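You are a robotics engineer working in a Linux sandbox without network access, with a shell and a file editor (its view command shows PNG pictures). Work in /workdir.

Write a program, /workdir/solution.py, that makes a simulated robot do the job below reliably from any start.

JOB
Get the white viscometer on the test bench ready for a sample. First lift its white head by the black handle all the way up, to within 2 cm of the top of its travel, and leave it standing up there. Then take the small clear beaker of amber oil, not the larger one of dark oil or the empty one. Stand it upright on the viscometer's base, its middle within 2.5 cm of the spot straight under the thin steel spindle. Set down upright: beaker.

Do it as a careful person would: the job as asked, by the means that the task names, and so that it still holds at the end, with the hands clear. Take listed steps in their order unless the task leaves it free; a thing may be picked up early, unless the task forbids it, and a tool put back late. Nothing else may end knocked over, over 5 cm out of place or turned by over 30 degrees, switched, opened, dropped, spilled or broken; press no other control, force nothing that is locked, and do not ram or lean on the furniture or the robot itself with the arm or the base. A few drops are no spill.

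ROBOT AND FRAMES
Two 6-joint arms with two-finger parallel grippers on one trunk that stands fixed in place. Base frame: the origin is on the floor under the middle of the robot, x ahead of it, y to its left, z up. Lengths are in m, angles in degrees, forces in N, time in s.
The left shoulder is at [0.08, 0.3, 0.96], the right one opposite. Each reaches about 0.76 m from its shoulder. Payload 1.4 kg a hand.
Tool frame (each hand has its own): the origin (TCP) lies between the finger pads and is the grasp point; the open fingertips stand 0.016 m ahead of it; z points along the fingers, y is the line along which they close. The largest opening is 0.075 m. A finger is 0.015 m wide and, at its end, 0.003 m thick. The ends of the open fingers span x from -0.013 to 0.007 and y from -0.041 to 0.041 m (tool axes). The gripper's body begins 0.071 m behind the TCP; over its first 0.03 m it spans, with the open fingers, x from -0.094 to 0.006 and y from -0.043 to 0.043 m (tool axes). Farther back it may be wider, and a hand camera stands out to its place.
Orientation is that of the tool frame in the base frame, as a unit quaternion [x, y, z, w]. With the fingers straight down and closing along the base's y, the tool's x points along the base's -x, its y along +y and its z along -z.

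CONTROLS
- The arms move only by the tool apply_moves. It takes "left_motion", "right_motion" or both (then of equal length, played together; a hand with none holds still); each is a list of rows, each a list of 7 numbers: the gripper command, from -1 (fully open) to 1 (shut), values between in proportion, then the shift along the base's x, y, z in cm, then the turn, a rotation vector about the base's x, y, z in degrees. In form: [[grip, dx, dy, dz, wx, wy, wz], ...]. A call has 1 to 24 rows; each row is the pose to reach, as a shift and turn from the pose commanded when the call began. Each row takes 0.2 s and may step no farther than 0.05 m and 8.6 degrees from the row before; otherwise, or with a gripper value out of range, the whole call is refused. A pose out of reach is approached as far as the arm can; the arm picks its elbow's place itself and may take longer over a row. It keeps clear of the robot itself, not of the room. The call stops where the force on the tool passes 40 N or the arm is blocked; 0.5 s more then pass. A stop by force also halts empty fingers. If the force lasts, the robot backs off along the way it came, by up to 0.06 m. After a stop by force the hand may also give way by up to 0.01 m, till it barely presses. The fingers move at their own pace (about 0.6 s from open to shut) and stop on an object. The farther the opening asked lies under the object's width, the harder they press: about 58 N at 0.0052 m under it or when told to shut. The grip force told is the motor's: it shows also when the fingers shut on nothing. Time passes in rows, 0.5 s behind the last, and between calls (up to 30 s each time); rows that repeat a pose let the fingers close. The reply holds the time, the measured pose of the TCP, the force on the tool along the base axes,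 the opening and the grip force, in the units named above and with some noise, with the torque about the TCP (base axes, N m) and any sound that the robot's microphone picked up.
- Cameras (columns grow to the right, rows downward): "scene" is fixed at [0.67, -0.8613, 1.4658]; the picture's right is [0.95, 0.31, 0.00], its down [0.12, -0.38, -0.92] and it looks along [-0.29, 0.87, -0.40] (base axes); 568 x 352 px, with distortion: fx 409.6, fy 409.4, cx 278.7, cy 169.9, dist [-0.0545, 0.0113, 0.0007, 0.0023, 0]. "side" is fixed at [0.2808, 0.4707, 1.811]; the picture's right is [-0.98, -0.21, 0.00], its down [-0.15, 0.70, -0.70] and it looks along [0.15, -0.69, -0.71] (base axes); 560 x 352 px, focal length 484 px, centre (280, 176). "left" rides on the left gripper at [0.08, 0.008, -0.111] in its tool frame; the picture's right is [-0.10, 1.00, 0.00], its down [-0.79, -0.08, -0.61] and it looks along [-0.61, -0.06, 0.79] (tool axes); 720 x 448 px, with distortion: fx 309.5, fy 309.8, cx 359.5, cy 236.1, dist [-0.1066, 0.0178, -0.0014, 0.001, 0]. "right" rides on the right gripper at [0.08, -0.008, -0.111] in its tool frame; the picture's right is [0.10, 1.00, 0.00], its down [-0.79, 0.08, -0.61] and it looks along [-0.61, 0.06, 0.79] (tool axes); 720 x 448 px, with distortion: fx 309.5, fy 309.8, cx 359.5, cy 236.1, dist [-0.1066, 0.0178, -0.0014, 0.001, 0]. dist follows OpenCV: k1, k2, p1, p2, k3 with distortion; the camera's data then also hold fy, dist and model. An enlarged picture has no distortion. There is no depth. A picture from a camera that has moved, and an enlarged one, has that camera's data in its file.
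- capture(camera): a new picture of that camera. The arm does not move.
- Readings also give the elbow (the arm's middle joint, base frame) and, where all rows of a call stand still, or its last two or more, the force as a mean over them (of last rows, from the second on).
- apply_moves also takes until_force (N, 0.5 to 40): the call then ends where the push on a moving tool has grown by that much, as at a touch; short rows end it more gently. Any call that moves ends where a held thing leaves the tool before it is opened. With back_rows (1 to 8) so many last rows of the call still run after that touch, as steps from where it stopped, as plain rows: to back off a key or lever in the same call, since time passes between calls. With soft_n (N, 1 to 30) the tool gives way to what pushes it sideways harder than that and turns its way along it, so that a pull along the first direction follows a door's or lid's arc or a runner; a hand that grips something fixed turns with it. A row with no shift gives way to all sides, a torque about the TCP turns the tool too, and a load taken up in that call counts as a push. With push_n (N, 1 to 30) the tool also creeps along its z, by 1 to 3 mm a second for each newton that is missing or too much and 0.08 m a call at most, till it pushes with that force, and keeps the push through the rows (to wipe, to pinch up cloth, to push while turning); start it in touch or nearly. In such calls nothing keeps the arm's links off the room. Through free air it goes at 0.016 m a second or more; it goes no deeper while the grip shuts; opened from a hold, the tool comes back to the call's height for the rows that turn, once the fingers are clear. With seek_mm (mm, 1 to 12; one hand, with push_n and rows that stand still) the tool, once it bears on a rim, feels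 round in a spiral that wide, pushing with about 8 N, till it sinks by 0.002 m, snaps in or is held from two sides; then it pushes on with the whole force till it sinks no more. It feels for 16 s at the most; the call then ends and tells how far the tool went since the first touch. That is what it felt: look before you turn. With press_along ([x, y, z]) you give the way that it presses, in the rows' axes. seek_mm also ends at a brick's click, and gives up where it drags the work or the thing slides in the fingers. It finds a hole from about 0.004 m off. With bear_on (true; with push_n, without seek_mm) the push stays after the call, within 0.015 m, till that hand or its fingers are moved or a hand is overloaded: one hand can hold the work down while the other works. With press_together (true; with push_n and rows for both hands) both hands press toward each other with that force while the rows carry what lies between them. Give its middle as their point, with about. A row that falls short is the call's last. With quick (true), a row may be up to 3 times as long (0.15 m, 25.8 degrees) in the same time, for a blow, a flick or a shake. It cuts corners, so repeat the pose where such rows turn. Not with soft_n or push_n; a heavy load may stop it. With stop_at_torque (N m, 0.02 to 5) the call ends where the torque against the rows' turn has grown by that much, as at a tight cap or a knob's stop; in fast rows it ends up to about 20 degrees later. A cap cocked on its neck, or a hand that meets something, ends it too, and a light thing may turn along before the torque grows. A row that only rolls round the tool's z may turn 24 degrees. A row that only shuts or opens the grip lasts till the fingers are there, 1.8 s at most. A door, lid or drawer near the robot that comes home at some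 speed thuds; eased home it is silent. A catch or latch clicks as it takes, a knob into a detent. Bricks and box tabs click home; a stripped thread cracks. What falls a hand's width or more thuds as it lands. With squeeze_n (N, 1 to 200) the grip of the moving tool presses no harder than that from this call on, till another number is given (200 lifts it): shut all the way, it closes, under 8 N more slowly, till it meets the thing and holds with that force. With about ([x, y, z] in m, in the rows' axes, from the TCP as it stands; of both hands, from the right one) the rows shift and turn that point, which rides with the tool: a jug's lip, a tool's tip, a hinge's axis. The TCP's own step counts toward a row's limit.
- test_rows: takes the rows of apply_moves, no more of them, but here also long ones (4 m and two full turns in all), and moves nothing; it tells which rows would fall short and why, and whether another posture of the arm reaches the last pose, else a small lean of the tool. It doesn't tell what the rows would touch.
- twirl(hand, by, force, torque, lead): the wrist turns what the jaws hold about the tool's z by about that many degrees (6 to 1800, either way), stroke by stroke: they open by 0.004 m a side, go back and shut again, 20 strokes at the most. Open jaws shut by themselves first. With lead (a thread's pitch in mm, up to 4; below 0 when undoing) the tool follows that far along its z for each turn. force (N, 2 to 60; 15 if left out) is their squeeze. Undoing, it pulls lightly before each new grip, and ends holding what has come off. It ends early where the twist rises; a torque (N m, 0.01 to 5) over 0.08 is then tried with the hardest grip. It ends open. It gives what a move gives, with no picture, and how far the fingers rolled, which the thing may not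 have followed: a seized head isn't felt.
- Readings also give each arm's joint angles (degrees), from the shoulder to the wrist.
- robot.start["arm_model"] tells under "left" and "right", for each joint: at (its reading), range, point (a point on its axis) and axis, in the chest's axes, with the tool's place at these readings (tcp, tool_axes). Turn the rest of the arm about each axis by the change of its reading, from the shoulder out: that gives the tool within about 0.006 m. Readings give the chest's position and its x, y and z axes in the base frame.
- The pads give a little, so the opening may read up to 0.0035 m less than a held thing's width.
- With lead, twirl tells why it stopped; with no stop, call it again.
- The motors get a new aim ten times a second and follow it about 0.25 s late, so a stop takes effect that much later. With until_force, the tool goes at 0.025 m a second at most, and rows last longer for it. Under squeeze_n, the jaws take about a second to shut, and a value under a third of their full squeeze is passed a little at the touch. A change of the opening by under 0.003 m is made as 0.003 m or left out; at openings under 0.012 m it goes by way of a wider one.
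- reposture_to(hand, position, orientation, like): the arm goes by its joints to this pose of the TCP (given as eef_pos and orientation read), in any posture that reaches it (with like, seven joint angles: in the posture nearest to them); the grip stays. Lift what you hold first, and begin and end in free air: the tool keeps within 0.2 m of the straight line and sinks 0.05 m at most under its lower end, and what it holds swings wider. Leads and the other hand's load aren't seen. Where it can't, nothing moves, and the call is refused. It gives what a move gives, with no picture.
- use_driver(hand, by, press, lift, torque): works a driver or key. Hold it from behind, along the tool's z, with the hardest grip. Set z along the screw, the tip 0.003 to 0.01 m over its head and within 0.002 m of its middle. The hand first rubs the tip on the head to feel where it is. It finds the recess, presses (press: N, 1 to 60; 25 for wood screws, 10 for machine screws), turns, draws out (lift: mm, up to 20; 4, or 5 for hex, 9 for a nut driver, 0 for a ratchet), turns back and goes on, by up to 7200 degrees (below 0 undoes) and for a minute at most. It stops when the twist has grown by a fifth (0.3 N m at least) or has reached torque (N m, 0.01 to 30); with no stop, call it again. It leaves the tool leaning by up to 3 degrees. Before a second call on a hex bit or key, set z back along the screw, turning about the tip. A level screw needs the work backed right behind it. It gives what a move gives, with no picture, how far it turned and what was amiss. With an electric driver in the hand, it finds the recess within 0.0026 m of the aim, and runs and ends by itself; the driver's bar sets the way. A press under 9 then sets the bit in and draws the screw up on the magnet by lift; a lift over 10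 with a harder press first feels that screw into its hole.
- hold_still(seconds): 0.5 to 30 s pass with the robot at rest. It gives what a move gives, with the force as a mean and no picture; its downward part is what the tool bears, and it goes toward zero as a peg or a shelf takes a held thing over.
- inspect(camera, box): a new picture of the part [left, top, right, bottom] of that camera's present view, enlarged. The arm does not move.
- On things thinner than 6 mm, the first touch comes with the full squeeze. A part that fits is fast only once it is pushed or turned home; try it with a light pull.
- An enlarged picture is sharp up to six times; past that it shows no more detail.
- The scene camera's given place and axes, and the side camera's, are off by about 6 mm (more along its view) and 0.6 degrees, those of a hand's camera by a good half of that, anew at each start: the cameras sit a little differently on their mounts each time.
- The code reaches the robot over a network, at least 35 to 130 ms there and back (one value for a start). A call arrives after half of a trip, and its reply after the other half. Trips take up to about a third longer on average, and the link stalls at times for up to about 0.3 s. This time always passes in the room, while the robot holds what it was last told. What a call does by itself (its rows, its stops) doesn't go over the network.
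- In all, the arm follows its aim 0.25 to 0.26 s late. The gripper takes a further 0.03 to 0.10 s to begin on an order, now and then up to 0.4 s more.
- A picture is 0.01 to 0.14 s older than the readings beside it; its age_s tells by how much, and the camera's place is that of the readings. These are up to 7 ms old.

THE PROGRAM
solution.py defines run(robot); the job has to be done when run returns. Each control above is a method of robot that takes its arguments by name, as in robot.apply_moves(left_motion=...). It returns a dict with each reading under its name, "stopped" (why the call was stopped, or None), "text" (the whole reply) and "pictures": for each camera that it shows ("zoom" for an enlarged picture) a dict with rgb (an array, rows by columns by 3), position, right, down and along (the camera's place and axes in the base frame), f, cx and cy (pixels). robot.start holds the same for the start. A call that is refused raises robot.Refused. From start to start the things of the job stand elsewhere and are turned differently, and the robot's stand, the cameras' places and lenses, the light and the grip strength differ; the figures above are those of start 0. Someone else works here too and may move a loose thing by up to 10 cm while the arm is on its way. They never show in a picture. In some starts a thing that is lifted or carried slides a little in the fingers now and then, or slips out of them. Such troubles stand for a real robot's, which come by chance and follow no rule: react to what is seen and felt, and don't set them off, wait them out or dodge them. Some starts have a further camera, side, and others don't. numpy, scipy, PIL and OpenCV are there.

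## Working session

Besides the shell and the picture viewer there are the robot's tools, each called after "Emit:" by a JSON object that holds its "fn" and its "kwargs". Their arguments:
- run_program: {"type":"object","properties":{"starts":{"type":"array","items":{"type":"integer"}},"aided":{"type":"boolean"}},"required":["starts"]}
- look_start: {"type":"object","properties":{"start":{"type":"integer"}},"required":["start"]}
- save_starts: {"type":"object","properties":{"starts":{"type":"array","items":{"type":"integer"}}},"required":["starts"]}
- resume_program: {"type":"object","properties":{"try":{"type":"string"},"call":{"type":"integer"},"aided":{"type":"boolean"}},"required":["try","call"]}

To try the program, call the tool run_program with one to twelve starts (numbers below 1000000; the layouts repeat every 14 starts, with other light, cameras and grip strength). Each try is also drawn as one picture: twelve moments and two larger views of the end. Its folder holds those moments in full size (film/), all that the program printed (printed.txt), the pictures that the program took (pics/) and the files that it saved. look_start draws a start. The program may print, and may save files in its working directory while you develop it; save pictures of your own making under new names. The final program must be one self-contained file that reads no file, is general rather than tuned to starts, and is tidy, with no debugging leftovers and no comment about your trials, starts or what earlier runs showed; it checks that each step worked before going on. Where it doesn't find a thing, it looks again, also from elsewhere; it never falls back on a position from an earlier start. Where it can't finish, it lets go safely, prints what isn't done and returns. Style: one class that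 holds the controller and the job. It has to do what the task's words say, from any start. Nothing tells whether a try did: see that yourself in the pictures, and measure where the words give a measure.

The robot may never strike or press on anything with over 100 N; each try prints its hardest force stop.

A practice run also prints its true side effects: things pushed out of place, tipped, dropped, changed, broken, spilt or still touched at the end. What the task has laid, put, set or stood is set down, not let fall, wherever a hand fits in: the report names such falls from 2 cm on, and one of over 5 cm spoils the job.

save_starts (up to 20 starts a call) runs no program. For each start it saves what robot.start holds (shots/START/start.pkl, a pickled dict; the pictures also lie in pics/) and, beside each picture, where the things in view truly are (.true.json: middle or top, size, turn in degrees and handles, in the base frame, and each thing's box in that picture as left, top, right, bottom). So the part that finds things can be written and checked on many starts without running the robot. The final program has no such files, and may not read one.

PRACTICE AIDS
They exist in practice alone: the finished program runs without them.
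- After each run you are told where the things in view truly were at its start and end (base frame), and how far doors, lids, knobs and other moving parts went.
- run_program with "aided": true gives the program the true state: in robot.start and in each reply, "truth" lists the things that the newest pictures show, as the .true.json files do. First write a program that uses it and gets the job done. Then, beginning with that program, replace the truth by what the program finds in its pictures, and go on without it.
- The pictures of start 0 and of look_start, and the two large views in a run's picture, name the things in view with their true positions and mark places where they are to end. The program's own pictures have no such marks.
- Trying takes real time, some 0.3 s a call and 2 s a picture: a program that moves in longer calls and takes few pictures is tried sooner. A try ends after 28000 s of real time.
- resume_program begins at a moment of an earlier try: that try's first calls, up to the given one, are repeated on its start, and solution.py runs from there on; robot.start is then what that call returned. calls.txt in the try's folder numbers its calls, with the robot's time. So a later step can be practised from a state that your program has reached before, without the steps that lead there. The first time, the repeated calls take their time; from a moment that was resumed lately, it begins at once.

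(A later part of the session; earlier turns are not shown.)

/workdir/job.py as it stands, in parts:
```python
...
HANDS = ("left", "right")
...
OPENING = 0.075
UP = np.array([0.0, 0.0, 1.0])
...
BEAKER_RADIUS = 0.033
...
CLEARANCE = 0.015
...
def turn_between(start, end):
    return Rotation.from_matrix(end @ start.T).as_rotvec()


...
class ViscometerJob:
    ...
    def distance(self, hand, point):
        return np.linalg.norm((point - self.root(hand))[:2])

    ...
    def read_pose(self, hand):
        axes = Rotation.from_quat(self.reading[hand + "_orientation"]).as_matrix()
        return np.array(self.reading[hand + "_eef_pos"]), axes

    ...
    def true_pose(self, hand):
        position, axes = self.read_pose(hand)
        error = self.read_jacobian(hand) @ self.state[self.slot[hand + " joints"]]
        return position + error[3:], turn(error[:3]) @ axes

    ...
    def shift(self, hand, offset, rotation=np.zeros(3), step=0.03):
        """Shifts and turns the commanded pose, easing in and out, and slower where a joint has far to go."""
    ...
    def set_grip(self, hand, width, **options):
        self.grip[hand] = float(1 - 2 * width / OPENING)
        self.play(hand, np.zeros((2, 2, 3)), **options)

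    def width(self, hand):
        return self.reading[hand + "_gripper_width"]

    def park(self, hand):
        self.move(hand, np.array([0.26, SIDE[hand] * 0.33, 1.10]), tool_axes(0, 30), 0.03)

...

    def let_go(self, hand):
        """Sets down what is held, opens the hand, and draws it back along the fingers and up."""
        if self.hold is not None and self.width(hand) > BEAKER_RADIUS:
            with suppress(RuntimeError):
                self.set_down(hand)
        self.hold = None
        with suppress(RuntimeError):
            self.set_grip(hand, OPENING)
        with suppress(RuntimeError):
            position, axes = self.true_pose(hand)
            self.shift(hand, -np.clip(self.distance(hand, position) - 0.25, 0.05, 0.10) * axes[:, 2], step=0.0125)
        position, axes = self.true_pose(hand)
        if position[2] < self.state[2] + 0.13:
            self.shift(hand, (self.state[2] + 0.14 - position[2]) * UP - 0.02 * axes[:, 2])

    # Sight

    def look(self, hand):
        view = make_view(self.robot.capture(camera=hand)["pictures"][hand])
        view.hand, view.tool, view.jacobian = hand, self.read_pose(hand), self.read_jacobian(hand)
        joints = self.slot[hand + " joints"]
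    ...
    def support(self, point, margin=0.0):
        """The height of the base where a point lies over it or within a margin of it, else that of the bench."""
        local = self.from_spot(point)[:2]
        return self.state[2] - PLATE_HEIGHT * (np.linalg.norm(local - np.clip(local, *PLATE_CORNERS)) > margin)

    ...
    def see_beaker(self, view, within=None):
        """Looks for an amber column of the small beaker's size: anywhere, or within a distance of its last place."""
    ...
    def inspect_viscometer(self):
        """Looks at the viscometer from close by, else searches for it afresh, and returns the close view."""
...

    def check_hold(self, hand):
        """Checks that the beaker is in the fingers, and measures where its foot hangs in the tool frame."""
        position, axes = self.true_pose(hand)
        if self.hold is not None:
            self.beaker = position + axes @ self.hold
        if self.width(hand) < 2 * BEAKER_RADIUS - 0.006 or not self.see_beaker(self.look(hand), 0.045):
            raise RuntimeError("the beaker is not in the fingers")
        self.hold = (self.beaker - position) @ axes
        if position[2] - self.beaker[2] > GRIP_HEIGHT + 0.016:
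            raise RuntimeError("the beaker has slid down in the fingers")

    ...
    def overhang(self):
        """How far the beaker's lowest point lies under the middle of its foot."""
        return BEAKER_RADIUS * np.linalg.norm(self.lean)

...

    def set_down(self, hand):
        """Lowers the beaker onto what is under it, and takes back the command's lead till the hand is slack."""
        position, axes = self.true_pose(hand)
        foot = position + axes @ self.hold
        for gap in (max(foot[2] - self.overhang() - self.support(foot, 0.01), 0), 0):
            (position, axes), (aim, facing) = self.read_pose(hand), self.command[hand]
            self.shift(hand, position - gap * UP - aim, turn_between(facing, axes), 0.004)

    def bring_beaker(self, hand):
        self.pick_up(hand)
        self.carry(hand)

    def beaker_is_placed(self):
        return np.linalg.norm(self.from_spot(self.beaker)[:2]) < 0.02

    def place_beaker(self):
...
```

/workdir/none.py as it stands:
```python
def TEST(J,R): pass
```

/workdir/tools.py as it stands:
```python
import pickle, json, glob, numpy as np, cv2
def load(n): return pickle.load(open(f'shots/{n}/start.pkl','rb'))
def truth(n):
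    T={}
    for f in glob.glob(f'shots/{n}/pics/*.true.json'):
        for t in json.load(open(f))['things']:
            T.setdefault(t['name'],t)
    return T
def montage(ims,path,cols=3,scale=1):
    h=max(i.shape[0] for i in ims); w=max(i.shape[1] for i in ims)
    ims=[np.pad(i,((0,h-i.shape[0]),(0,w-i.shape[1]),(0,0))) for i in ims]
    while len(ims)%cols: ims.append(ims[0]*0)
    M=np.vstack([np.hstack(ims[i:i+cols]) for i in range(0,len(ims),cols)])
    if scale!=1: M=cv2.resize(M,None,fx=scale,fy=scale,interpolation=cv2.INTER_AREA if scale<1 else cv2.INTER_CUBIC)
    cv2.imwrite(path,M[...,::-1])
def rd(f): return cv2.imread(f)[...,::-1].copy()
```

```bash
cd /workdir && ls runs/024_start4006/film; python3 -c "
from tools import *
import cv2,glob
ims=[]
for n in ['109_right','111_right','115_right','117_right','127_right']:
    im=cv2.imread(f'runs/024_start4006/pics/{n}.png')[...,::-1].copy();cv2.putText(im,n,(5,20),0,.7,(255,0,0),2);ims.append(im)
f=sorted(glob.glob('runs/024_start4006/film/*.png')+glob.glob('runs/024_start4006/film/*.jpg'))
print(f)
im=cv2.imread([x for x in f if '144' in x or '08' in x.split('/')[-1][:3]][0])[...,::-1]
h,w=im.shape[:2];ims.append(cv2.resize(im[h//2:,w//8:w//8+w//2].copy(),(720,448),interpolation=cv2.INTER_CUBIC))
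montage(ims,'pics/m.png',2,.9)
"
```

```text
00_0s.png
01_19s.png
02_34s.png
03_53s.png
04_70s.png
05_88s.png
06_100s.png
07_120s.png
08_144s.png
09_172s.png
10_192s.png
11_223s.png
['runs/024_start4006/film/00_0s.png', 'runs/024_start4006/film/01_19s.png', 'runs/024_start4006/film/02_34s.png', 'runs/024_start4006/film/03_53s.png', 'runs/024_start4006/film/04_70s.png', 'runs/024_start4006/film/05_88s.png', 'runs/024_start4006/film/06_100s.png', 'runs/024_start4006/film/07_120s.png', 'runs/024_start4006/film/08_144s.png', 'runs/024_start4006/film/09_172s.png', 'runs/024_start4006/film/10_192s.png', 'runs/024_start4006/film/11_223s.png']
```

View /workdir/pics/m.png

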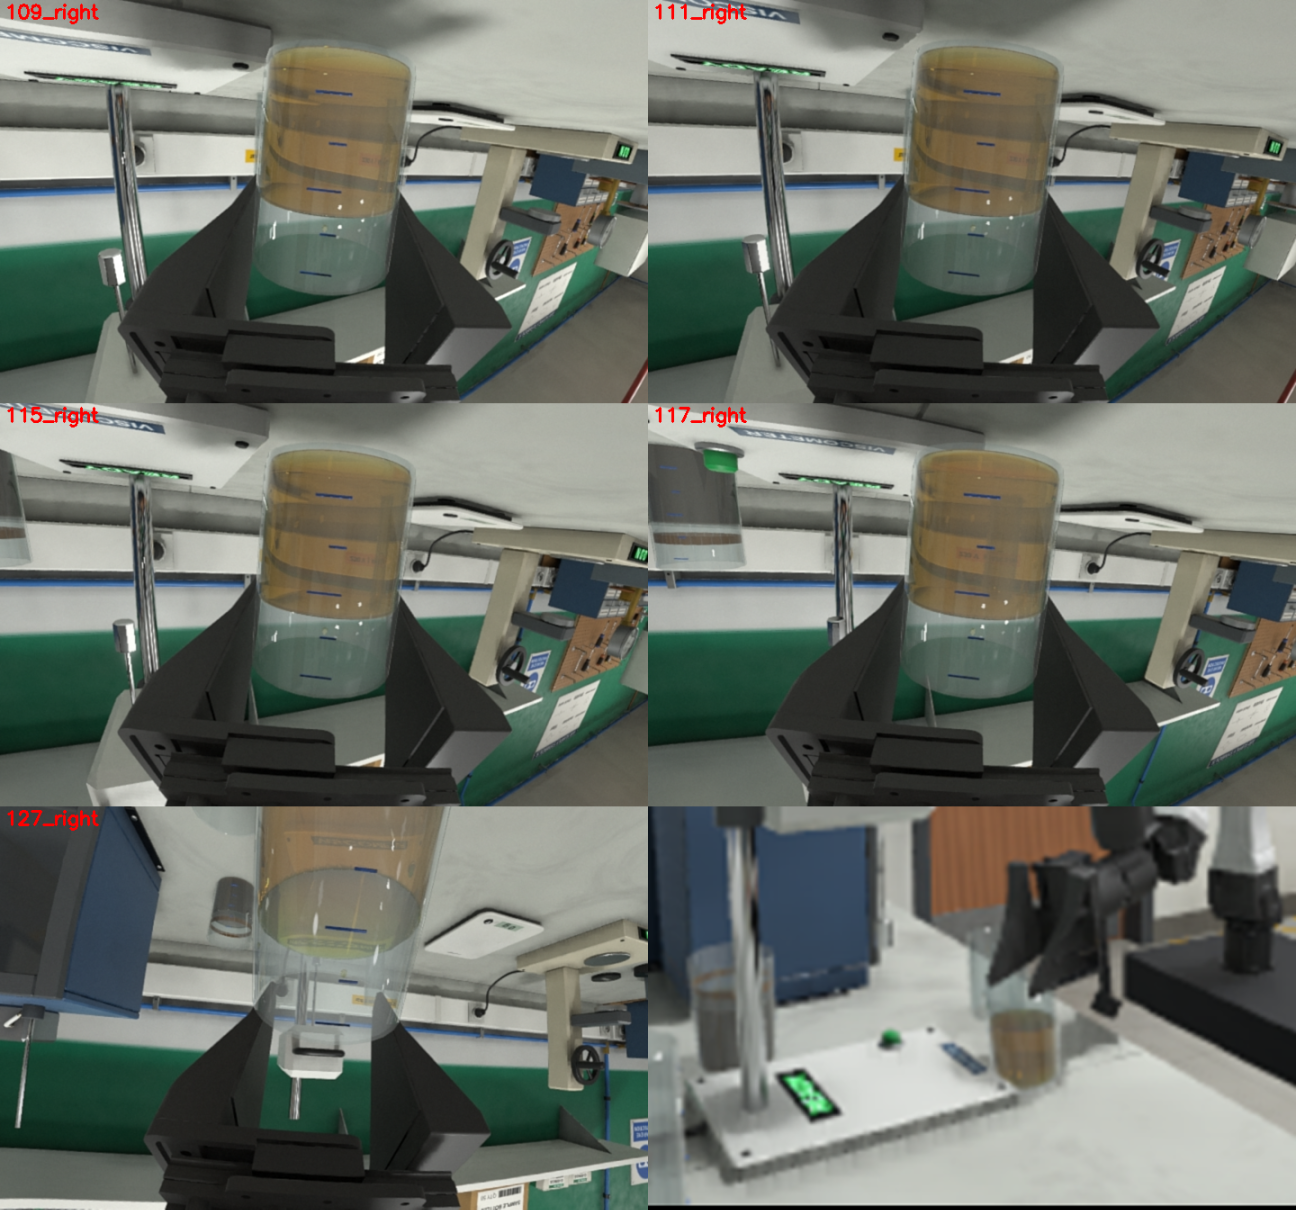

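```bash
cd /workdir && cat > solution.py <<'E'
def run(robot):
    s=robot.start
    print({k:s.get(k) for k in ('time','stopped','right_eef_pos','right_gripper_width','right_grip_force','right_force')}, 'arm_model' in s)
    o=robot.capture(camera='right');robot.capture(camera='side')
    o=robot.hold_still(seconds=1)
    print({k:o.get(k) for k in ('time','stopped','right_eef_pos','right_gripper_width','right_grip_force','right_force')})
E
```

```text
(no output)
```

Emit:
{"fn": "resume_program", "kwargs": {"try": "024_start4006", "call": 98}}

```text
start 4006: the program ran to its end; ended at 135 s after 3 calls; force stops 0; side effects: none; picture: runs/025_start4006/film.png
truly, at the start (base frame, m): viscometer head middle [0.623, -0.2, 1.05], slid to 0.105 (shut 0.0, open 0.105); fresh oil beaker middle [0.449, 0.035, 0.905], turned -26.0 degrees; viscometer pad top [0.59, -0.2, 0.876], turned 90.0 degrees; red cartridge plunger middle [0.41, 0.47, 0.931], slid to -0.0 (shut 0.0, open 0.026); spring cartridge middle [0.41, 0.47, 0.887], turned -90.0 degrees; empty beaker middle [0.41, -0.323, 0.905], turned -90.0 degrees; particle counter door middle [0.491, -0.578, 1.004], turned to 0.0 degrees (shut 0.0, open 110.0); green cartridge plunger middle [0.41, 0.57, 0.931], slid to -0.0 (shut 0.0, open 0.026); spring cartridge middle [0.41, 0.57, 0.887], turned -90.0 degrees; spring tester crosshead middle [0.61, 0.5, 1.041], slid to 0.0 (shut 0.0, open 0.06); bench scale tare button middle [0.604, 0.145, 0.879], slid to -0.0 (shut 0.0, open 0.002); sipper probe middle [0.59, -0.575, 1.17], slid to 0.0 (shut 0.0, open 0.155); particle counter button middle [0.491, -0.762, 0.97], slid to -0.0 (shut 0.0, open 0.005); viscometer button middle [0.56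, -0.265, 0.884], slid to -0.0 (shut 0.0, open 0.005); spring tester handwheel middle [0.645, 0.495, 1.155], turned to 0.0 degrees (shut 0.0, open 1080.0); bench scale middle [0.69, 0.2, 0.869], turned -90.0 degrees
truly, at the end (base frame, m): viscometer head middle [0.623, -0.2, 1.155], slid to 0.0 (shut 0.0, open 0.105); fresh oil beaker middle [0.457, -0.146, 0.905], turned -64.0 degrees; viscometer pad top [0.59, -0.2, 0.876], turned 90.0 degrees; viscometer spindle middle [0.59, -0.2, 1.024], turned to 0.0 degrees (shut 0.0, open 360.0); viscometer button middle [0.56, -0.265, 0.884], slid to -0.0 (shut 0.0, open 0.005); empty beaker middle [0.41, -0.323, 0.905], turned -90.0 degrees; red cartridge plunger middle [0.41, 0.47, 0.931], slid to -0.0 (shut 0.0, open 0.026); used oil beaker middle [0.69, -0.343, 0.915], turned -90.0 degrees; spring cartridge middle [0.41, 0.47, 0.887], turned -90.0 degrees; green cartridge plunger middle [0.41, 0.57, 0.931], slid to -0.0 (shut 0.0, open 0.026); bench scale tare button middle [0.604, 0.145, 0.879], slid to -0.0 (shut 0.0, open 0.002); spring cartridge middle [0.41, 0.57, 0.887], turned -90.0 degrees; switches drawer middle [0.53, -0.405, 0.682], slid to 0.0 (shut 0.0, open 0.384); spring tester crosshead middle [0.61, 0.5, 1.041], slid to 0.0 (shut 0.0, open 0.06); measuring cylinder middle [0.83, 0.0, 0.945], turned -90.0 degrees; particle counter door middle [0.491, -0.578, 1.004], turned to 0.0 degrees (shut 0.0, open 110.0)
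truly, parts that move: viscometer head slides from 0 (shut) to 105 (open) mm: 105 at the start, 0 to 105 on the way, 0 at the end; red cartridge plunger slides from 0 (shut) to 26 (open) mm: -0 at the start, -0 to -0 on the way, -0 at the end; particle counter door turns from 0 (shut) to 110 (open) degrees: 0 at the start, 0 to 0 on the way, 0 at the end; green cartridge plunger slides from 0 (shut) to 26 (open) mm: -0 at the start, -0 to -0 on the way, -0 at the end; spring tester crosshead slides from 0 (shut) to 60 (open) mm: 0 at the start, 0 to 0 on the way, 0 at the end; bench scale tare button slides from 0 (shut) to 2 (open) mm: -0 at the start, -0 to -0 on the way, -0 at the end; sipper probe slides from 0 (shut) to 155 (open) mm: 0 at the start, 0 to 0 on the way, 0 at the end; particle counter button slides from 0 (shut) to 5 (open) mm: -0 at the start, -0 to -0 on the way, -0 at the end
{'time': 132.9, 'stopped': 'stopped in row 5 (right hand): the held thing left the tool; the commanded pose is now the measured one', 'right_eef_pos': [0.4616, -0.1656, 0.9733], 'right_gripper_width': 0.0423, 'right_grip_force': 0.1, 'right_force': [1.3, 0.2, 0.7]} True
{'time': 134.6, 'stopped': None, 'right_eef_pos': [0.4617, -0.1656, 0.9732], 'right_gripper_width': 0.0014, 'right_grip_force': 0.0, 'right_force': [-3.7, -1.1, -0.8]}
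```

Emit:
{"fn": "resume_program", "kwargs": {"try": "024_start4006", "call": 101}}

```text
start 4006: the program ran to its end; ended at 146 s after 3 calls; force stops 0; side effects: sample new is still touched; picture: runs/026_start4006/film.png
truly, at the start (base frame, m): viscometer head middle [0.623, -0.2, 1.05], slid to 0.105 (shut 0.0, open 0.105); fresh oil beaker middle [0.449, 0.035, 0.905], turned -26.0 degrees; viscometer pad top [0.59, -0.2, 0.876], turned 90.0 degrees; red cartridge plunger middle [0.41, 0.47, 0.931], slid to -0.0 (shut 0.0, open 0.026); spring cartridge middle [0.41, 0.47, 0.887], turned -90.0 degrees; empty beaker middle [0.41, -0.323, 0.905], turned -90.0 degrees; particle counter door middle [0.491, -0.578, 1.004], turned to 0.0 degrees (shut 0.0, open 110.0); green cartridge plunger middle [0.41, 0.57, 0.931], slid to -0.0 (shut 0.0, open 0.026); spring cartridge middle [0.41, 0.57, 0.887], turned -90.0 degrees; spring tester crosshead middle [0.61, 0.5, 1.041], slid to 0.0 (shut 0.0, open 0.06); bench scale tare button middle [0.604, 0.145, 0.879], slid to -0.0 (shut 0.0, open 0.002); sipper probe middle [0.59, -0.575, 1.17], slid to 0.0 (shut 0.0, open 0.155); particle counter button middle [0.491, -0.762, 0.97], slid to -0.0 (shut 0.0, open 0.005); viscometer button middle [0.56, -0.265, 0.884], slid to -0.0 (shut 0.0, open 0.005); spring tester handwheel middle [0.645, 0.495, 1.155], turned to 0.0 degrees (shut 0.0, open 1080.0); bench scale middle [0.69, 0.2, 0.869], turned -90.0 degrees
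truly, at the end (base frame, m): viscometer head middle [0.623, -0.2, 1.155], slid to 0.0 (shut 0.0, open 0.105); fresh oil beaker middle [0.471, -0.157, 0.908], turned -74.0 degrees; viscometer pad top [0.59, -0.2, 0.876], turned 90.0 degrees; viscometer spindle middle [0.59, -0.2, 1.024], turned to 0.0 degrees (shut 0.0, open 360.0); viscometer button middle [0.56, -0.265, 0.884], slid to -0.0 (shut 0.0, open 0.005); empty beaker middle [0.41, -0.323, 0.905], turned -90.0 degrees; red cartridge plunger middle [0.41, 0.47, 0.931], slid to -0.0 (shut 0.0, open 0.026); used oil beaker middle [0.69, -0.343, 0.915], turned -90.0 degrees; spring cartridge middle [0.41, 0.47, 0.887], turned -90.0 degrees; green cartridge plunger middle [0.41, 0.57, 0.931], slid to -0.0 (shut 0.0, open 0.026); bench scale tare button middle [0.604, 0.145, 0.879], slid to -0.0 (shut 0.0, open 0.002); spring cartridge middle [0.41, 0.57, 0.887], turned -90.0 degrees; switches drawer middle [0.53, -0.405, 0.682], slid to 0.0 (shut 0.0, open 0.384); measuring cylinder middle [0.83, 0.0, 0.945], turned -90.0 degrees; spring tester crosshead middle [0.61, 0.5, 1.041], slid to 0.0 (shut 0.0, open 0.06); particle counter door middle [0.491, -0.578, 1.004], turned to 0.0 degrees (shut 0.0, open 110.0)
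truly, parts that move: viscometer head slides from 0 (shut) to 105 (open) mm: 105 at the start, 0 to 105 on the way, 0 at the end; red cartridge plunger slides from 0 (shut) to 26 (open) mm: -0 at the start, -0 to -0 on the way, -0 at the end; particle counter door turns from 0 (shut) to 110 (open) degrees: 0 at the start, 0 to 0 on the way, 0 at the end; green cartridge plunger slides from 0 (shut) to 26 (open) mm: -0 at the start, -0 to -0 on the way, -0 at the end; spring tester crosshead slides from 0 (shut) to 60 (open) mm: 0 at the start, 0 to 0 on the way, 0 at the end; bench scale tare button slides from 0 (shut) to 2 (open) mm: -0 at the start, -0 to -0 on the way, -0 at the end; sipper probe slides from 0 (shut) to 155 (open) mm: 0 at the start, 0 to 0 on the way, 0 at the end; particle counter button slides from 0 (shut) to 5 (open) mm: -0 at the start, -0 to -0 on the way, -0 at the end
{'time': 144.3, 'stopped': None, 'right_eef_pos': [0.4729, -0.1591, 0.962], 'right_gripper_width': 0.051, 'right_grip_force': 0.0, 'right_force': [-2.5, -1.6, 2.3]} True
{'time': 145.9, 'stopped': None, 'right_eef_pos': [0.4729, -0.159, 0.962], 'right_gripper_width': 0.051, 'right_grip_force': 0.1, 'right_force': [-2.8, -1.0, 2.0]}
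```

```bash
cd /workdir && cp job.py solution.py; python3 - <<'E'
import pickle,glob,json,numpy as np
for f in glob.glob('shots/5/pics/*.true.json')[:4]:
    d=json.load(open(f));d=d if isinstance(d,list) else d.get('things',d)
    for t in d:
        if t['name'] in('viscometer spindle','viscometer head','fresh oil beaker'): print({k:v for k,v in t.items() if k!='box'})
    print()
for f in sorted(glob.glob('runs/*/log.pkl')):
    L=pickle.load(open(f,'rb'))
    for i,(k,kw,o) in enumerate(L):
        if o.get('stopped') and 'left the tool' in o['stopped']:
            h='left' if 'left_motion' in kw else 'right';print(f,i)
            for k,kw,o in L[i-2:i+5]:
                t={t['name']:t for t in o.get('truth') or []};b=t.get('fresh oil beaker')
                if k=='apply_moves': print('   ',o['time'],np.round(kw[h+'_motion'][-1],1).tolist(),o[h+'_eef_pos'],o[h+'_gripper_width'],o[h+'_grip_force'],b and b['centre'],kw.get('caller'))
E
grep -n -B3 -A8 "left the tool" runs/021_start2013/trace.txt | cut -c1-170 | head -30
python3 -c "
from tools import *
import cv2
ims=[]
for n in ['04_70s','06_100s']:
    im=cv2.imread(f'runs/024_start4006/film/{n}.png')[...,::-1]
    h,w=im.shape[:2];ims.append(cv2.resize(im[h//2:,w//5:w//5+w//2].copy(),(720,448),interpolation=cv2.INTER_CUBIC))
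montage(ims,'pics/m.png',2,.9)
"
```

```text
{'name': 'viscometer head', 'centre': [0.673, 0.05, 1.05], 'handles': [[0.568, 0.05, 1.05]], 'moves': 'slides', 'axis': [0.0, 0.0, -1.0], 'now': 0.105, 'shut_open': [0.0, 0.105]}
{'name': 'fresh oil beaker', 'centre': [0.434, 0.219, 0.905], 'size': [0.068, 0.066, 0.09], 'yaw': -124.0, 'tilt': 0, 'foot_top_z': [0.86, 0.95]}
{'name': 'viscometer spindle', 'centre': [0.64, 0.05, 0.919], 'moves': 'turns', 'axis': [0.0, 0.0, 1.0], 'pivot': [0.64, 0.05, 0.955], 'now': 0.0, 'shut_open': [0.0, 360.0]}

{'name': 'viscometer head', 'centre': [0.673, 0.05, 1.05], 'handles': [[0.568, 0.05, 1.05]], 'moves': 'slides', 'axis': [0.0, 0.0, -1.0], 'now': 0.105, 'shut_open': [0.0, 0.105]}
{'name': 'fresh oil beaker', 'centre': [0.434, 0.219, 0.905], 'size': [0.068, 0.066, 0.09], 'yaw': -124.0, 'tilt': 0, 'foot_top_z': [0.86, 0.95]}
{'name': 'viscometer spindle', 'centre': [0.64, 0.05, 0.919], 'moves': 'turns', 'axis': [0.0, 0.0, 1.0], 'pivot': [0.64, 0.05, 0.955], 'now': 0.0, 'shut_open': [0.0, 360.0]}

{'name': 'viscometer head', 'centre': [0.673, 0.05, 1.05], 'handles': [[0.568, 0.05, 1.05]], 'moves': 'slides', 'axis': [0.0, 0.0, -1.0], 'now': 0.105, 'shut_open': [0.0, 0.105]}
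{'name': 'fresh oil beaker', 'centre': [0.434, 0.219, 0.905], 'size': [0.068, 0.066, 0.09], 'yaw': -124.0, 'tilt': 0, 'foot_top_z': [0.86, 0.95]}
{'name': 'viscometer spindle', 'centre': [0.64, 0.05, 0.919], 'moves': 'turns', 'axis': [0.0, 0.0, 1.0], 'pivot': [0.64, 0.05, 0.955], 'now': 0.0, 'shut_open': [0.0, 360.0]}

{'name': 'viscometer head', 'centre': [0.673, 0.05, 1.05], 'handles': [[0.568, 0.05, 1.05]], 'moves': 'slides', 'axis': [0.0, 0.0, -1.0], 'now': 0.105, 'shut_open': [0.0, 0.105]}
{'name': 'fresh oil beaker', 'centre': [0.434, 0.219, 0.905], 'size': [0.068, 0.066, 0.09], 'yaw': -124.0, 'tilt': 0, 'foot_top_z': [0.86, 0.95]}
{'name': 'viscometer spindle', 'centre': [0.64, 0.05, 0.919], 'moves': 'turns', 'axis': [0.0, 0.0, 1.0], 'pivot': [0.64, 0.05, 0.955], 'now': 0.0, 'shut_open': [0.0, 360.0]}

20-31 see_beaker True ('left', [449, 311, 864], 'rel', [34, 0, -68], 'tilt 70.4', 'w', 0.0748, 'lean 0') 0.5s
21-33 see_beaker True ('left', [450, 312, 863], 'rel', [3, 1, -65], 'tilt 70.1', 'w', 0.0748, 'lean 0') 0.5s
22-35 see_beaker True ('left', [451, 311, 863], 'rel', [1, 0, -67], 'tilt 70.3', 'w', 0.0668, 'lean 0') 0.5s
23:36   ! stopped in row 6 (left hand): the held thing left the tool; the commanded pose is now the measured one []
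24:36 stroke EXC RuntimeError('stopped in row 6 (left hand): the held thing left the tool; the commanded pose is now the measured one')
25:36 pick_up EXC RuntimeError('stopped in row 6 (left hand): the held thing left the tool; the commanded pose is now the measured one')
26-39 let_go  ('left',) 0.0s
27-41 see_viscometer True ('left', [629, 45, 880], 'yaw -0.6 lift 103', [0.1, 0.3, -0.1, 3.3, 0.0, -0.2]) 0.1s
28-41 see_handle True ('left', [630, 45, 880], 'yaw -0.7 lift 104', [0.3, 0.3, -0.1, 3.3, 0.2, -0.4]) 0.2s
29-41 see_beaker False ('left', [451, 311, 863], 'rel', [14, 167, -269], 'tilt 44.6', 'w', 0.0742, 'lean 0') 0.2s
30-43 see_beaker True ('left', [460, 305, 862], 'rel', [84, 208, -259], 'tilt 35.0', 'w', 0.0742, 'lean 0') 0.5s
31-45 see_viscometer True ('left', [629, 45, 880], 'yaw -0.8 lift 104', [0.3, 0.3, -0.2, 3.1, -0.3, -0.2]) 0.1s
32-45 see_beaker True ('left', [458, 307, 862], 'rel', [193, 7, -208], 'tilt 34.3', 'w', 0.0742, 'lean 0') 0.5s
33-47 see_beaker True ('left', [459, 308, 862], 'rel', [119, 2, -127], 'tilt 60.6', 'w', 0.0742, 'lean 0') 0.6sTraceback (most recent call last):
  File "<stdin>", line 9, in <module>
ValueError: too many values to unpack (expected 3)
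```

View /workdir/pics/m.png

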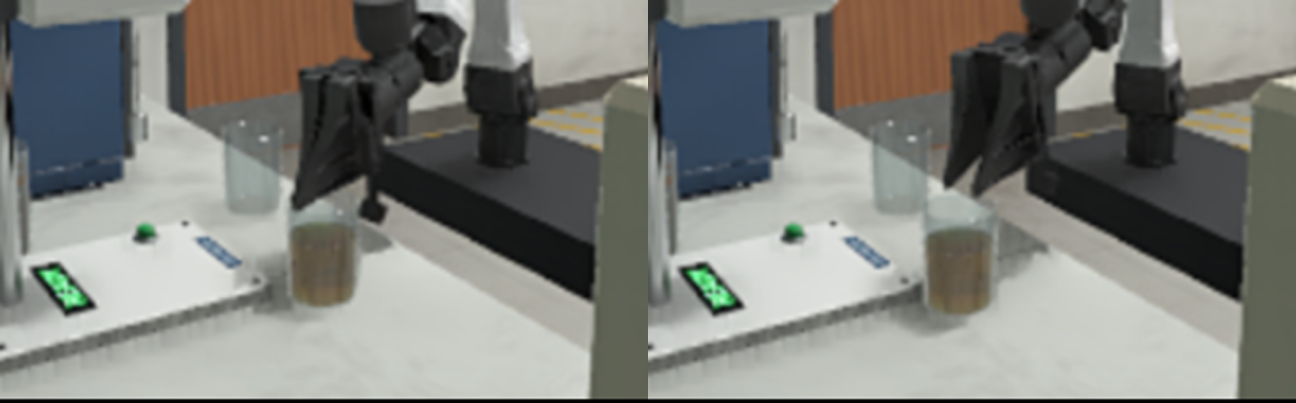

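```bash
cd /workdir && python3 - <<'E'
import pickle,glob,json,numpy as np
for f in sorted(glob.glob('runs/0[12][1-9]*/log.pkl')):
    L=pickle.load(open(f,'rb'))
    if len(L[0])!=3: continue
    for i,(k,kw,o) in enumerate(L):
        if o.get('stopped') and 'left the tool' in o['stopped']:
            h='left' if 'left_motion' in kw else 'right';print(f,i,o['text'][:300].replace('\n',' | '))
            for k,kw,o in L[i-2:i+5]:
                t={t['name']:t for t in o.get('truth') or []};b=t.get('fresh oil beaker')
                if k=='apply_moves' and h+'_motion' in kw: print('   ',o['time'],len(kw[h+'_motion']),np.round(kw[h+'_motion'][-1],1).tolist(),o[h+'_eef_pos'],o[h+'_gripper_width'],o[h+'_grip_force'],b and b['centre'],kw.get('caller'))
E
grep -h "see_beaker True" runs/017_start112/trace.txt | cut -c1-130 | sed -n 6,22p; grep -n -iE "spindle|bob" model3.py vis.py job_v0.py job_v1.py | head
```

```text
runs/013_start108/log.pkl 47 time: 75.6 | left_eef_pos: [0.2626, 0.318, 1.098] | left_orientation: [-0.017, 0.965, -0.023, 0.262] | left_force: [0.0, 0.3, -1.2] | left_wrist_torque: [0.02, 0.02, -0.03] | left_gripper_width: 0.0751 | left_grip_force: 0.0 | left_joint angles: [-9.4, -25.7, 0.0, 98.5, 77.4, 83.2, -5.7] | left_elbow: [-0.0329, 0.2
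    72.2 6 [1.0, 0.9, 0.4, 5.3, 2.6, -5.7, 0.0] [0.6126, -0.0448, 0.9469] 0.0661 23.7 [0.619, -0.049, 0.909] ['stroke']
    75.6 3 [1.0, 0.1, 0.0, 2.4, -0.1, -0.1, -0.1] [0.6202, -0.0419, 0.995] 0.0299 0.0 [0.616, -0.046, 0.912] ['carry']
    77.0 2 [-1.0, 0.0, 0.0, 0.0, 0.0, 0.0, 0.0] [0.6205, -0.0423, 0.9955] 0.0751 0.0 [0.616, -0.046, 0.912] ['let_go']
    79.3 9 [-1.0, -8.8, -3.9, 2.8, 0.0, 0.0, 0.0] [0.5337, -0.08, 1.0199] 0.0751 0.0 [0.616, -0.046, 0.912] ['let_go']
    80.1 1 [-1.0, -1.8, -0.8, 1.8, 0.0, 0.0, 0.0] [0.5189, -0.0879, 1.0451] 0.0751 0.0 [0.616, -0.046, 0.912] ['let_go']
    82.3 8 [-1.0, -4.2, -5.6, 9.1, -11.8, 28.2, -3.9] [0.4706, -0.1433, 1.1335] 0.0751 0.0 [0.616, -0.046, 0.912] []
runs/021_start2013/log.pkl 36 time: 55.7 | left_eef_pos: [0.4659, 0.3125, 0.9803] | left_orientation: [-0.013, 0.775, 0.009, 0.632] | left_force: [-0.3, -0.2, -3.5] | left_wrist_torque: [-0.03, -0.06, 0.05] | left_gripper_width: 0.0278 | left_grip_force: 0.0 | left_joint angles: [-1.7, -9.7, 0.0, 149.5, -38.2, 90.1, 0.1] | left_elbow: [0.0351, 
    51.9 2 [1.0, 0.0, 0.0, 0.0, 0.0, 0.0, 0.0] [0.4552, 0.3128, 0.9423] 0.0668 22.5 None ['pick_up']
    55.7 6 [1.0, 1.1, 0.0, 4.3, 0.2, -5.6, 0.0] [0.4659, 0.3125, 0.9803] 0.0278 0.0 None ['stroke']
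    57.1 2 [-1.0, 0.0, 0.0, 0.0, 0.0, 0.0, 0.0] [0.4655, 0.3129, 0.9803] 0.0742 0.0 None ['let_go']
    60.2 13 [-1.0, -9.7, -0.2, 2.6, 0.0, 0.0, 0.0] [0.3713, 0.3105, 1.011] 0.0742 0.0 None ['let_go']
    61.2 2 [-1.0, -1.9, -0.0, 2.6, 0.0, 0.0, 0.0] [0.3503, 0.3102, 1.0289] 0.0742 0.0 None ['let_go']
    63.9 11 [-1.0, 3.4, -15.3, 10.9, 6.2, 30.7, -24.8] [0.3834, 0.1587, 1.1414] 0.0742 0.0 None []
35 see_beaker True ('left', [-7, -11, 4], 'rel', [1, -1, -64], 'tilt 70.0', 'w', 0.075, 'r0.97', 'lean 0') 0.3s
37 see_beaker True ('left', [-6, -10, 4], 'rel', [1, 0, -63], 'tilt 69.7', 'w', 0.0666, 'r0.97', 'lean 0') 0.3s
39 see_beaker True ('left', [-6, -10, 5], 'rel', [1, 0, -63], 'tilt 70.3', 'w', 0.0666, 'r0.97', 'lean 0') 0.2s
40 see_beaker True ('left', [-6, -10, 5], 'rel', [1, 0, -63], 'tilt 70.3', 'w', 0.0666, 'r0.96', 'lean 0') 0.2s
52 see_beaker True ('right', [-8, -14, 5], 'rel', [187, 177, -262], 'tilt 43.0', 'w', 0.0749, 'r0.90', 'lean 0') 0.5s
54 see_beaker True ('right', [-8, -13, 3], 'rel', [192, 12, -213], 'tilt 36.0', 'w', 0.0749, 'r0.89', 'lean 0') 0.9s
56 see_beaker True ('right', [-7, -11, 3], 'rel', [118, 2, -124], 'tilt 60.2', 'w', 0.0749, 'r0.91', 'lean 0') 1.3s
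58 see_beaker True ('right', [-10, -13, 5], 'rel', [68, 0, -73], 'tilt 70.1', 'w', 0.0749, 'r0.96', 'lean 0') 0.9s
61 see_beaker True ('right', [-10, -13, 5], 'rel', [35, 0, -66], 'tilt 70.1', 'w', 0.0749, 'r0.95', 'lean 0') 1.0s
64 see_beaker True ('right', [-10, -12, 4], 'rel', [-2, 0, -64], 'tilt 70.4', 'w', 0.0749, 'r0.94', 'lean 0') 0.6s
66 see_beaker True ('right', [-11, -12, 4], 'rel', [-3, -1, -63], 'tilt 70.0', 'w', 0.0663, 'r0.95', 'lean 0') 0.7s
68 see_beaker True ('right', [-9, -11, 6], 'rel', [-3, -1, -84], 'tilt 72.1', 'w', 0.067, 'r0.93', 'lean 0') 0.5s
74 see_beaker True ('right', [-10, -13, 4], 'rel', [192, 172, -271], 'tilt 45.0', 'w', 0.075, 'r0.91', 'lean 0') 0.5s
76 see_beaker True ('right', [-11, -13, 2], 'rel', [191, 15, -211], 'tilt 35.1', 'w', 0.075, 'r0.89', 'lean 0') 1.0s
78 see_beaker True ('right', [-7, -11, 3], 'rel', [121, -1, -123], 'tilt 60.1', 'w', 0.075, 'r0.92', 'lean 0') 1.5s
80 see_beaker True ('right', [-14, -14, 5], 'rel', [65, 1, -73], 'tilt 70.3', 'w', 0.075, 'r0.96', 'lean 0') 1.0s
83 see_beaker True ('right', [-11, -13, 5], 'rel', [36, 1, -66], 'tilt 70.0', 'w', 0.075, 'r0.95', 'lean 0') 1.1s
job_v0.py:1:"""Raise the viscometer's head by its handle, then stand the beaker of amber oil under the spindle."""
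job_v1.py:1:"""Raise the viscometer's head by its handle, then stand the beaker of amber oil under the spindle.
job_v1.py:5:The viscometer's frame has its origin on the base under the spindle, with x toward the column.
job_v1.py:679:        undone = ["raise the head", "stand the beaker under the spindle"]
job_v1.py:693:        print("Not done: " + "; ".join(undone) + "." if undone else "Done: the head is up and the beaker is under the spindle.")
```

```bash
cd /workdir && cp job.py job_v4.py && python3 - <<'E'
s=open('job.py').read()
def rep(a,b):
    global s
    assert s.count(a)==1,a
    s=s.replace(a,b)
a=s.index('    def let_go(self, hand):');b=s.index('    # Sight')
s=s[:a]+'''    def let_go(self, hand):
        """Sets down what is held, opens the hand, and draws it back along the fingers and up.

        Fingers that have lost the beaker stand over its mouth, so they stay narrow till they are clear of it.
        """
        lost = self.hold is not None and not self.set_down(hand)
        self.hold = None
        with suppress(RuntimeError):
            self.set_grip(hand, 0.015 if lost else OPENING)
        with suppress(RuntimeError):
            position, axes = self.true_pose(hand)
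            back = np.clip(self.distance(hand, position) - 0.25, 0.05, 0.10)
            self.shift(hand, lost * CLEARANCE * UP - back * axes[:, 2], step=0.0125)
        position, axes = self.true_pose(hand)
        if position[2] < self.state[2] + 0.13:
            self.shift(hand, (self.state[2] + 0.14 - position[2]) * UP - 0.02 * axes[:, 2])
        if lost:
            self.set_grip(hand, OPENING)

'''+s[b:]
rep('''    def check_hold(self, hand):''','''    def spans_beaker(self, hand):
        return self.width(hand) > 2 * BEAKER_RADIUS - 0.005

    def check_hold(self, hand):''')
rep('''        if self.width(hand) < 2 * BEAKER_RADIUS - 0.006 or not self.see_beaker(self.look(hand), 0.045):''',
    '''        if not self.spans_beaker(hand) or not self.see_beaker(self.look(hand), 0.045):''')
a=s.index('    def set_down(self, hand):');b=s.index('    def bring_beaker')
s=s[:a]+'''    def set_down(self, hand):
        """Lowers the beaker onto what is under it till the hand is slack, and tells whether it is still held."""
        self.reading = self.robot.hold_still(seconds=0.5)
        position, axes = self.true_pose(hand)
        foot = position + axes @ self.hold
        with suppress(RuntimeError):
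            for gap in (max(foot[2] - self.overhang() - self.support(foot, 0.01), 0), 0):
                if not self.spans_beaker(hand):
                    break
                (position, axes), (aim, facing) = self.read_pose(hand), self.command[hand]
                self.shift(hand, position - gap * UP - aim, turn_between(facing, axes), 0.004)
        return self.spans_beaker(hand)

'''+s[b:]
open('job.py','w').write(s)
E
awk 'length>120' job.py; python3 -c "import job"; cat runs/0{13,17,18,21,22,23}_*/trace.txt | grep -oE "'w', 0\.0[0-6][0-9]*" | sort | uniq -c | awk '{print $3,$1}' | tr '\n' ';'; cat job.py dbg.py none.py > solution.py
```

```text
0.065 5;0.0651 13;0.0652 8;0.0653 36;0.0655 16;0.0656 10;0.0657 5;0.0658 4;0.0659 4;0.066 19;0.0661 10;0.0662 25;0.0663 13;0.0664 16;0.0666 10;0.0667 10;0.0668 14;0.0669 5;0.067 2;
```

Emit:
{"fn": "run_program", "kwargs": {"starts": [4006,2012,4010], "aided": false}}

```text
start 4006: the program ran to its end; ended at 84 s after 63 calls; force stops 0; side effects: none; picture: runs/027_start4006/film.png
truly, at the start (base frame, m): viscometer head middle [0.623, -0.2, 1.05], slid to 0.105 (shut 0.0, open 0.105); fresh oil beaker middle [0.449, 0.035, 0.905], turned -26.0 degrees; viscometer pad top [0.59, -0.2, 0.876], turned 90.0 degrees; red cartridge plunger middle [0.41, 0.47, 0.931], slid to -0.0 (shut 0.0, open 0.026); spring cartridge middle [0.41, 0.47, 0.887], turned -90.0 degrees; empty beaker middle [0.41, -0.323, 0.905], turned -90.0 degrees; particle counter door middle [0.491, -0.578, 1.004], turned to 0.0 degrees (shut 0.0, open 110.0); green cartridge plunger middle [0.41, 0.57, 0.931], slid to -0.0 (shut 0.0, open 0.026); spring cartridge middle [0.41, 0.57, 0.887], turned -90.0 degrees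; spring tester crosshead middle [0.61, 0.5, 1.041], slid to 0.0 (shut 0.0, open 0.06); bench scale tare button middle [0.604, 0.145, 0.879], slid to -0.0 (shut 0.0, open 0.002); sipper probe middle [0.59, -0.575, 1.17], slid to 0.0 (shut 0.0, open 0.155); particle counter button middle [0.491, -0.762, 0.97], slid to -0.0 (shut 0.0, open 0.005); viscometer button middle [0.56, -0.265, 0.884], slid to -0.0 (shut 0.0, open 0.005); spring tester handwheel middle [0.645, 0.495, 1.155], turned to 0.0 degrees (shut 0.0, open 1080.0); bench scale middle [0.69, 0.2, 0.869], turned -90.0 degrees
truly, at the end (base frame, m): viscometer head middle [0.623, -0.2, 1.155], slid to 0.0 (shut 0.0, open 0.105); fresh oil beaker middle [0.593, -0.197, 0.921], turned -63.0 degrees; viscometer pad top [0.59, -0.2, 0.876], turned 90.0 degrees; empty beaker middle [0.41, -0.323, 0.905], turned -90.0 degrees; particle counter door middle [0.491, -0.578, 1.004], turned to 0.0 degrees (shut 0.0, open 110.0); viscometer spindle middle [0.59, -0.2, 1.024], turned to 0.0 degrees (shut 0.0, open 360.0); viscometer button middle [0.56, -0.265, 0.884], slid to -0.0 (shut 0.0, open 0.005); spring tester crosshead middle [0.61, 0.5, 1.041], slid to 0.0 (shut 0.0, open 0.06); sipper probe middle [0.59, -0.575, 1.17], slid to 0.0 (shut 0.0, open 0.155); spring tester handwheel middle [0.645, 0.495, 1.155], turned to 0.0 degrees (shut 0.0, open 1080.0)
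truly, parts that move: viscometer head slides from 0 (shut) to 105 (open) mm: 105 at the start, 0 to 105 on the way, 0 at the end; red cartridge plunger slides from 0 (shut) to 26 (open) mm: -0 at the start, -0 to -0 on the way, -0 at the end; particle counter door turns from 0 (shut) to 110 (open) degrees: 0 at the start, 0 to 0 on the way, 0 at the end; green cartridge plunger slides from 0 (shut) to 26 (open) mm: -0 at the start, -0 to -0 on the way, -0 at the end; spring tester crosshead slides from 0 (shut) to 60 (open) mm: 0 at the start, 0 to 0 on the way, 0 at the end; bench scale tare button slides from 0 (shut) to 2 (open) mm: -0 at the start, -0 to -0 on the way, -0 at the end; sipper probe slides from 0 (shut) to 155 (open) mm: 0 at the start, 0 to 0 on the way, 0 at the end; particle counter button slides from 0 (shut) to 5 (open) mm: -0 at the start, -0 to -0 on the way, -0 at the end
Done: the head is up and the beaker stands under the spindle.

start 2012: the program ran to its end; ended at 88 s after 58 calls; force stops 0; side effects: none; picture: runs/027_start2012/film.png
truly, at the start (base frame, m): viscometer head middle [0.773, -0.05, 1.05], slid to 0.105 (shut 0.0, open 0.105); fresh oil beaker middle [0.617, -0.05, 0.905], turned 89.0 degrees; viscometer pad top [0.74, -0.05, 0.876], turned 90.0 degrees; empty beaker middle [0.587, -0.23, 0.905], turned -90.0 degrees; particle counter door middle [0.641, -0.428, 1.004], turned to 0.0 degrees (shut 0.0, open 110.0); switches drawer middle [0.68, -0.255, 0.682], slid to 0.0 (shut 0.0, open 0.384); bench scale tare button middle [0.754, 0.295, 0.879], slid to -0.0 (shut 0.0, open 0.002); spring cartridge middle [0.56, 0.62, 0.887], turned -90.0 degrees; viscometer button middle [0.71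, -0.115, 0.884], slid to -0.0 (shut 0.0, open 0.005); red cartridge plunger middle [0.56, 0.62, 0.931], slid to -0.0 (shut 0.0, open 0.026); viscometer spindle middle [0.74, -0.05, 0.919], turned to 0.0 degrees (shut 0.0, open 360.0); aluminium test block middle [0.618, -0.607, 0.676], turned -85.0 degrees; bench scale middle [0.84, 0.35, 0.869], turned -90.0 degrees
truly, at the end (base frame, m): viscometer head middle [0.773, -0.05, 1.155], slid to 0.0 (shut 0.0, open 0.105); fresh oil beaker middle [0.74, -0.047, 0.921], turned 71.0 degrees; viscometer pad top [0.74, -0.05, 0.876], turned 90.0 degrees; empty beaker middle [0.587, -0.23, 0.905], turned -90.0 degrees; particle counter door middle [0.641, -0.428, 1.004], turned to 0.0 degrees (shut 0.0, open 110.0)
truly, parts that move: viscometer head slides from 0 (shut) to 105 (open) mm: 105 at the start, 0 to 105 on the way, 0 at the end; particle counter door turns from 0 (shut) to 110 (open) degrees: 0 at the start, 0 to 0 on the way, 0 at the end; switches drawer slides from 0 (shut) to 384 (open) mm: 0 at the start, 0 to 0 on the way, 0 at the end; bench scale tare button slides from 0 (shut) to 2 (open) mm: -0 at the start, -0 to -0 on the way, -0 at the end; viscometer button slides from 0 (shut) to 5 (open) mm: -0 at the start, -0 to -0 on the way, -0 at the end; red cartridge plunger slides from 0 (shut) to 26 (open) mm: -0 at the start, -0 to -0 on the way, -0 at the end; viscometer spindle turns from 0 (shut) to 360 (open) degrees: 0 at the start, 0 to 0 on the way, 0 at the end; sipper probe slides from 0 (shut) to 155 (open) mm: 0 at the start, 0 to 0 on the way, 0 at the end
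Done: the head is up and the beaker stands under the spindle.

start 4010: the program ran to its end; ended at 95 s after 59 calls; force stops 0; side effects: none; picture: runs/027_start4010/film.png
truly, at the start (base frame, m): viscometer head middle [0.773, -0.05, 1.05], slid to 0.105 (shut 0.0, open 0.105); fresh oil beaker middle [0.52, 0.044, 0.905], turned 89.0 degrees; viscometer pad top [0.74, -0.05, 0.876], turned 90.0 degrees; empty beaker middle [0.608, -0.23, 0.905], turned -90.0 degrees; particle counter door middle [0.641, -0.428, 1.004], turned to 0.0 degrees (shut 0.0, open 110.0); pressure switch middle [0.637, -0.29, 0.668], turned -150.0 degrees; switches drawer middle [0.68, -0.255, 0.682], slid to 0.0 (shut 0.0, open 0.384); spring cartridge middle [0.56, 0.62, 0.887], turned -90.0 degrees; bench scale tare button middle [0.754, 0.295, 0.879], slid to -0.0 (shut 0.0, open 0.002); red cartridge plunger middle [0.56, 0.62, 0.931], slid to -0.0 (shut 0.0, open 0.026); viscometer button middle [0.71, -0.115, 0.884], slid to -0.0 (shut 0.0, open 0.005); viscometer spindle middle [0.74, -0.05, 0.919], turned to 0.0 degrees (shut 0.0, open 360.0); aluminium test block middle [0.618, -0.607, 0.676], turned -85.0 degrees; bench scale middle [0.84, 0.35, 0.869], turned -90.0 degrees; spring cartridge middle [0.56, 0.72, 0.887], turned -90.0 degrees; green cartridge plunger middle [0.56, 0.72, 0.931], slid to -0.0 (shut 0.0, open 0.026)
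truly, at the end (base frame, m): viscometer head middle [0.773, -0.05, 1.155], slid to 0.0 (shut 0.0, open 0.105); fresh oil beaker middle [0.731, -0.046, 0.921], turned 69.0 degrees; viscometer pad top [0.74, -0.05, 0.876], turned 90.0 degrees; particle counter door middle [0.641, -0.428, 1.004], turned to 0.0 degrees (shut 0.0, open 110.0); empty beaker middle [0.608, -0.23, 0.905], turned -90.0 degrees
truly, parts that move: viscometer head slides from 0 (shut) to 105 (open) mm: 105 at the start, 0 to 105 on the way, 0 at the end; particle counter door turns from 0 (shut) to 110 (open) degrees: 0 at the start, 0 to 0 on the way, 0 at the end; switches drawer slides from 0 (shut) to 384 (open) mm: 0 at the start, 0 to 0 on the way, 0 at the end; bench scale tare button slides from 0 (shut) to 2 (open) mm: -0 at the start, -0 to -0 on the way, -0 at the end; red cartridge plunger slides from 0 (shut) to 26 (open) mm: -0 at the start, -0 to -0 on the way, -0 at the end; viscometer button slides from 0 (shut) to 5 (open) mm: -0 at the start, -0 to -0 on the way, -0 at the end; viscometer spindle turns from 0 (shut) to 360 (open) degrees: 0 at the start, 0 to 0 on the way, 0 at the end; green cartridge plunger slides from 0 (shut) to 26 (open) mm: -0 at the start, -0 to -0 on the way, -0 at the end
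Done: the head is up and the beaker stands under the spindle.
```

```bash
cd /workdir && cat > force3.py <<'E'
def TEST(J,R):
    def run():
        print('resumed', R.start.get('stopped'), J.width('right'))
        J.state[:3]=(.59,-.2,.876);J.state[4]=.105;J.covariance[:4,:4]=np.diag([.01,.01,.003,.03])**2
        J.grip['right']=1.0
        p,A=J.true_pose('right');J.hold=np.array([0,0,-.064])@A
        J.let_go('right')
        J.inspect_viscometer()
        J.place_beaker()
        for h in HANDS: J.park(h)
        print('placed')
    J.run=run
E
cat job.py dbg.py force3.py > solution.py
```

```text
(no output)
```

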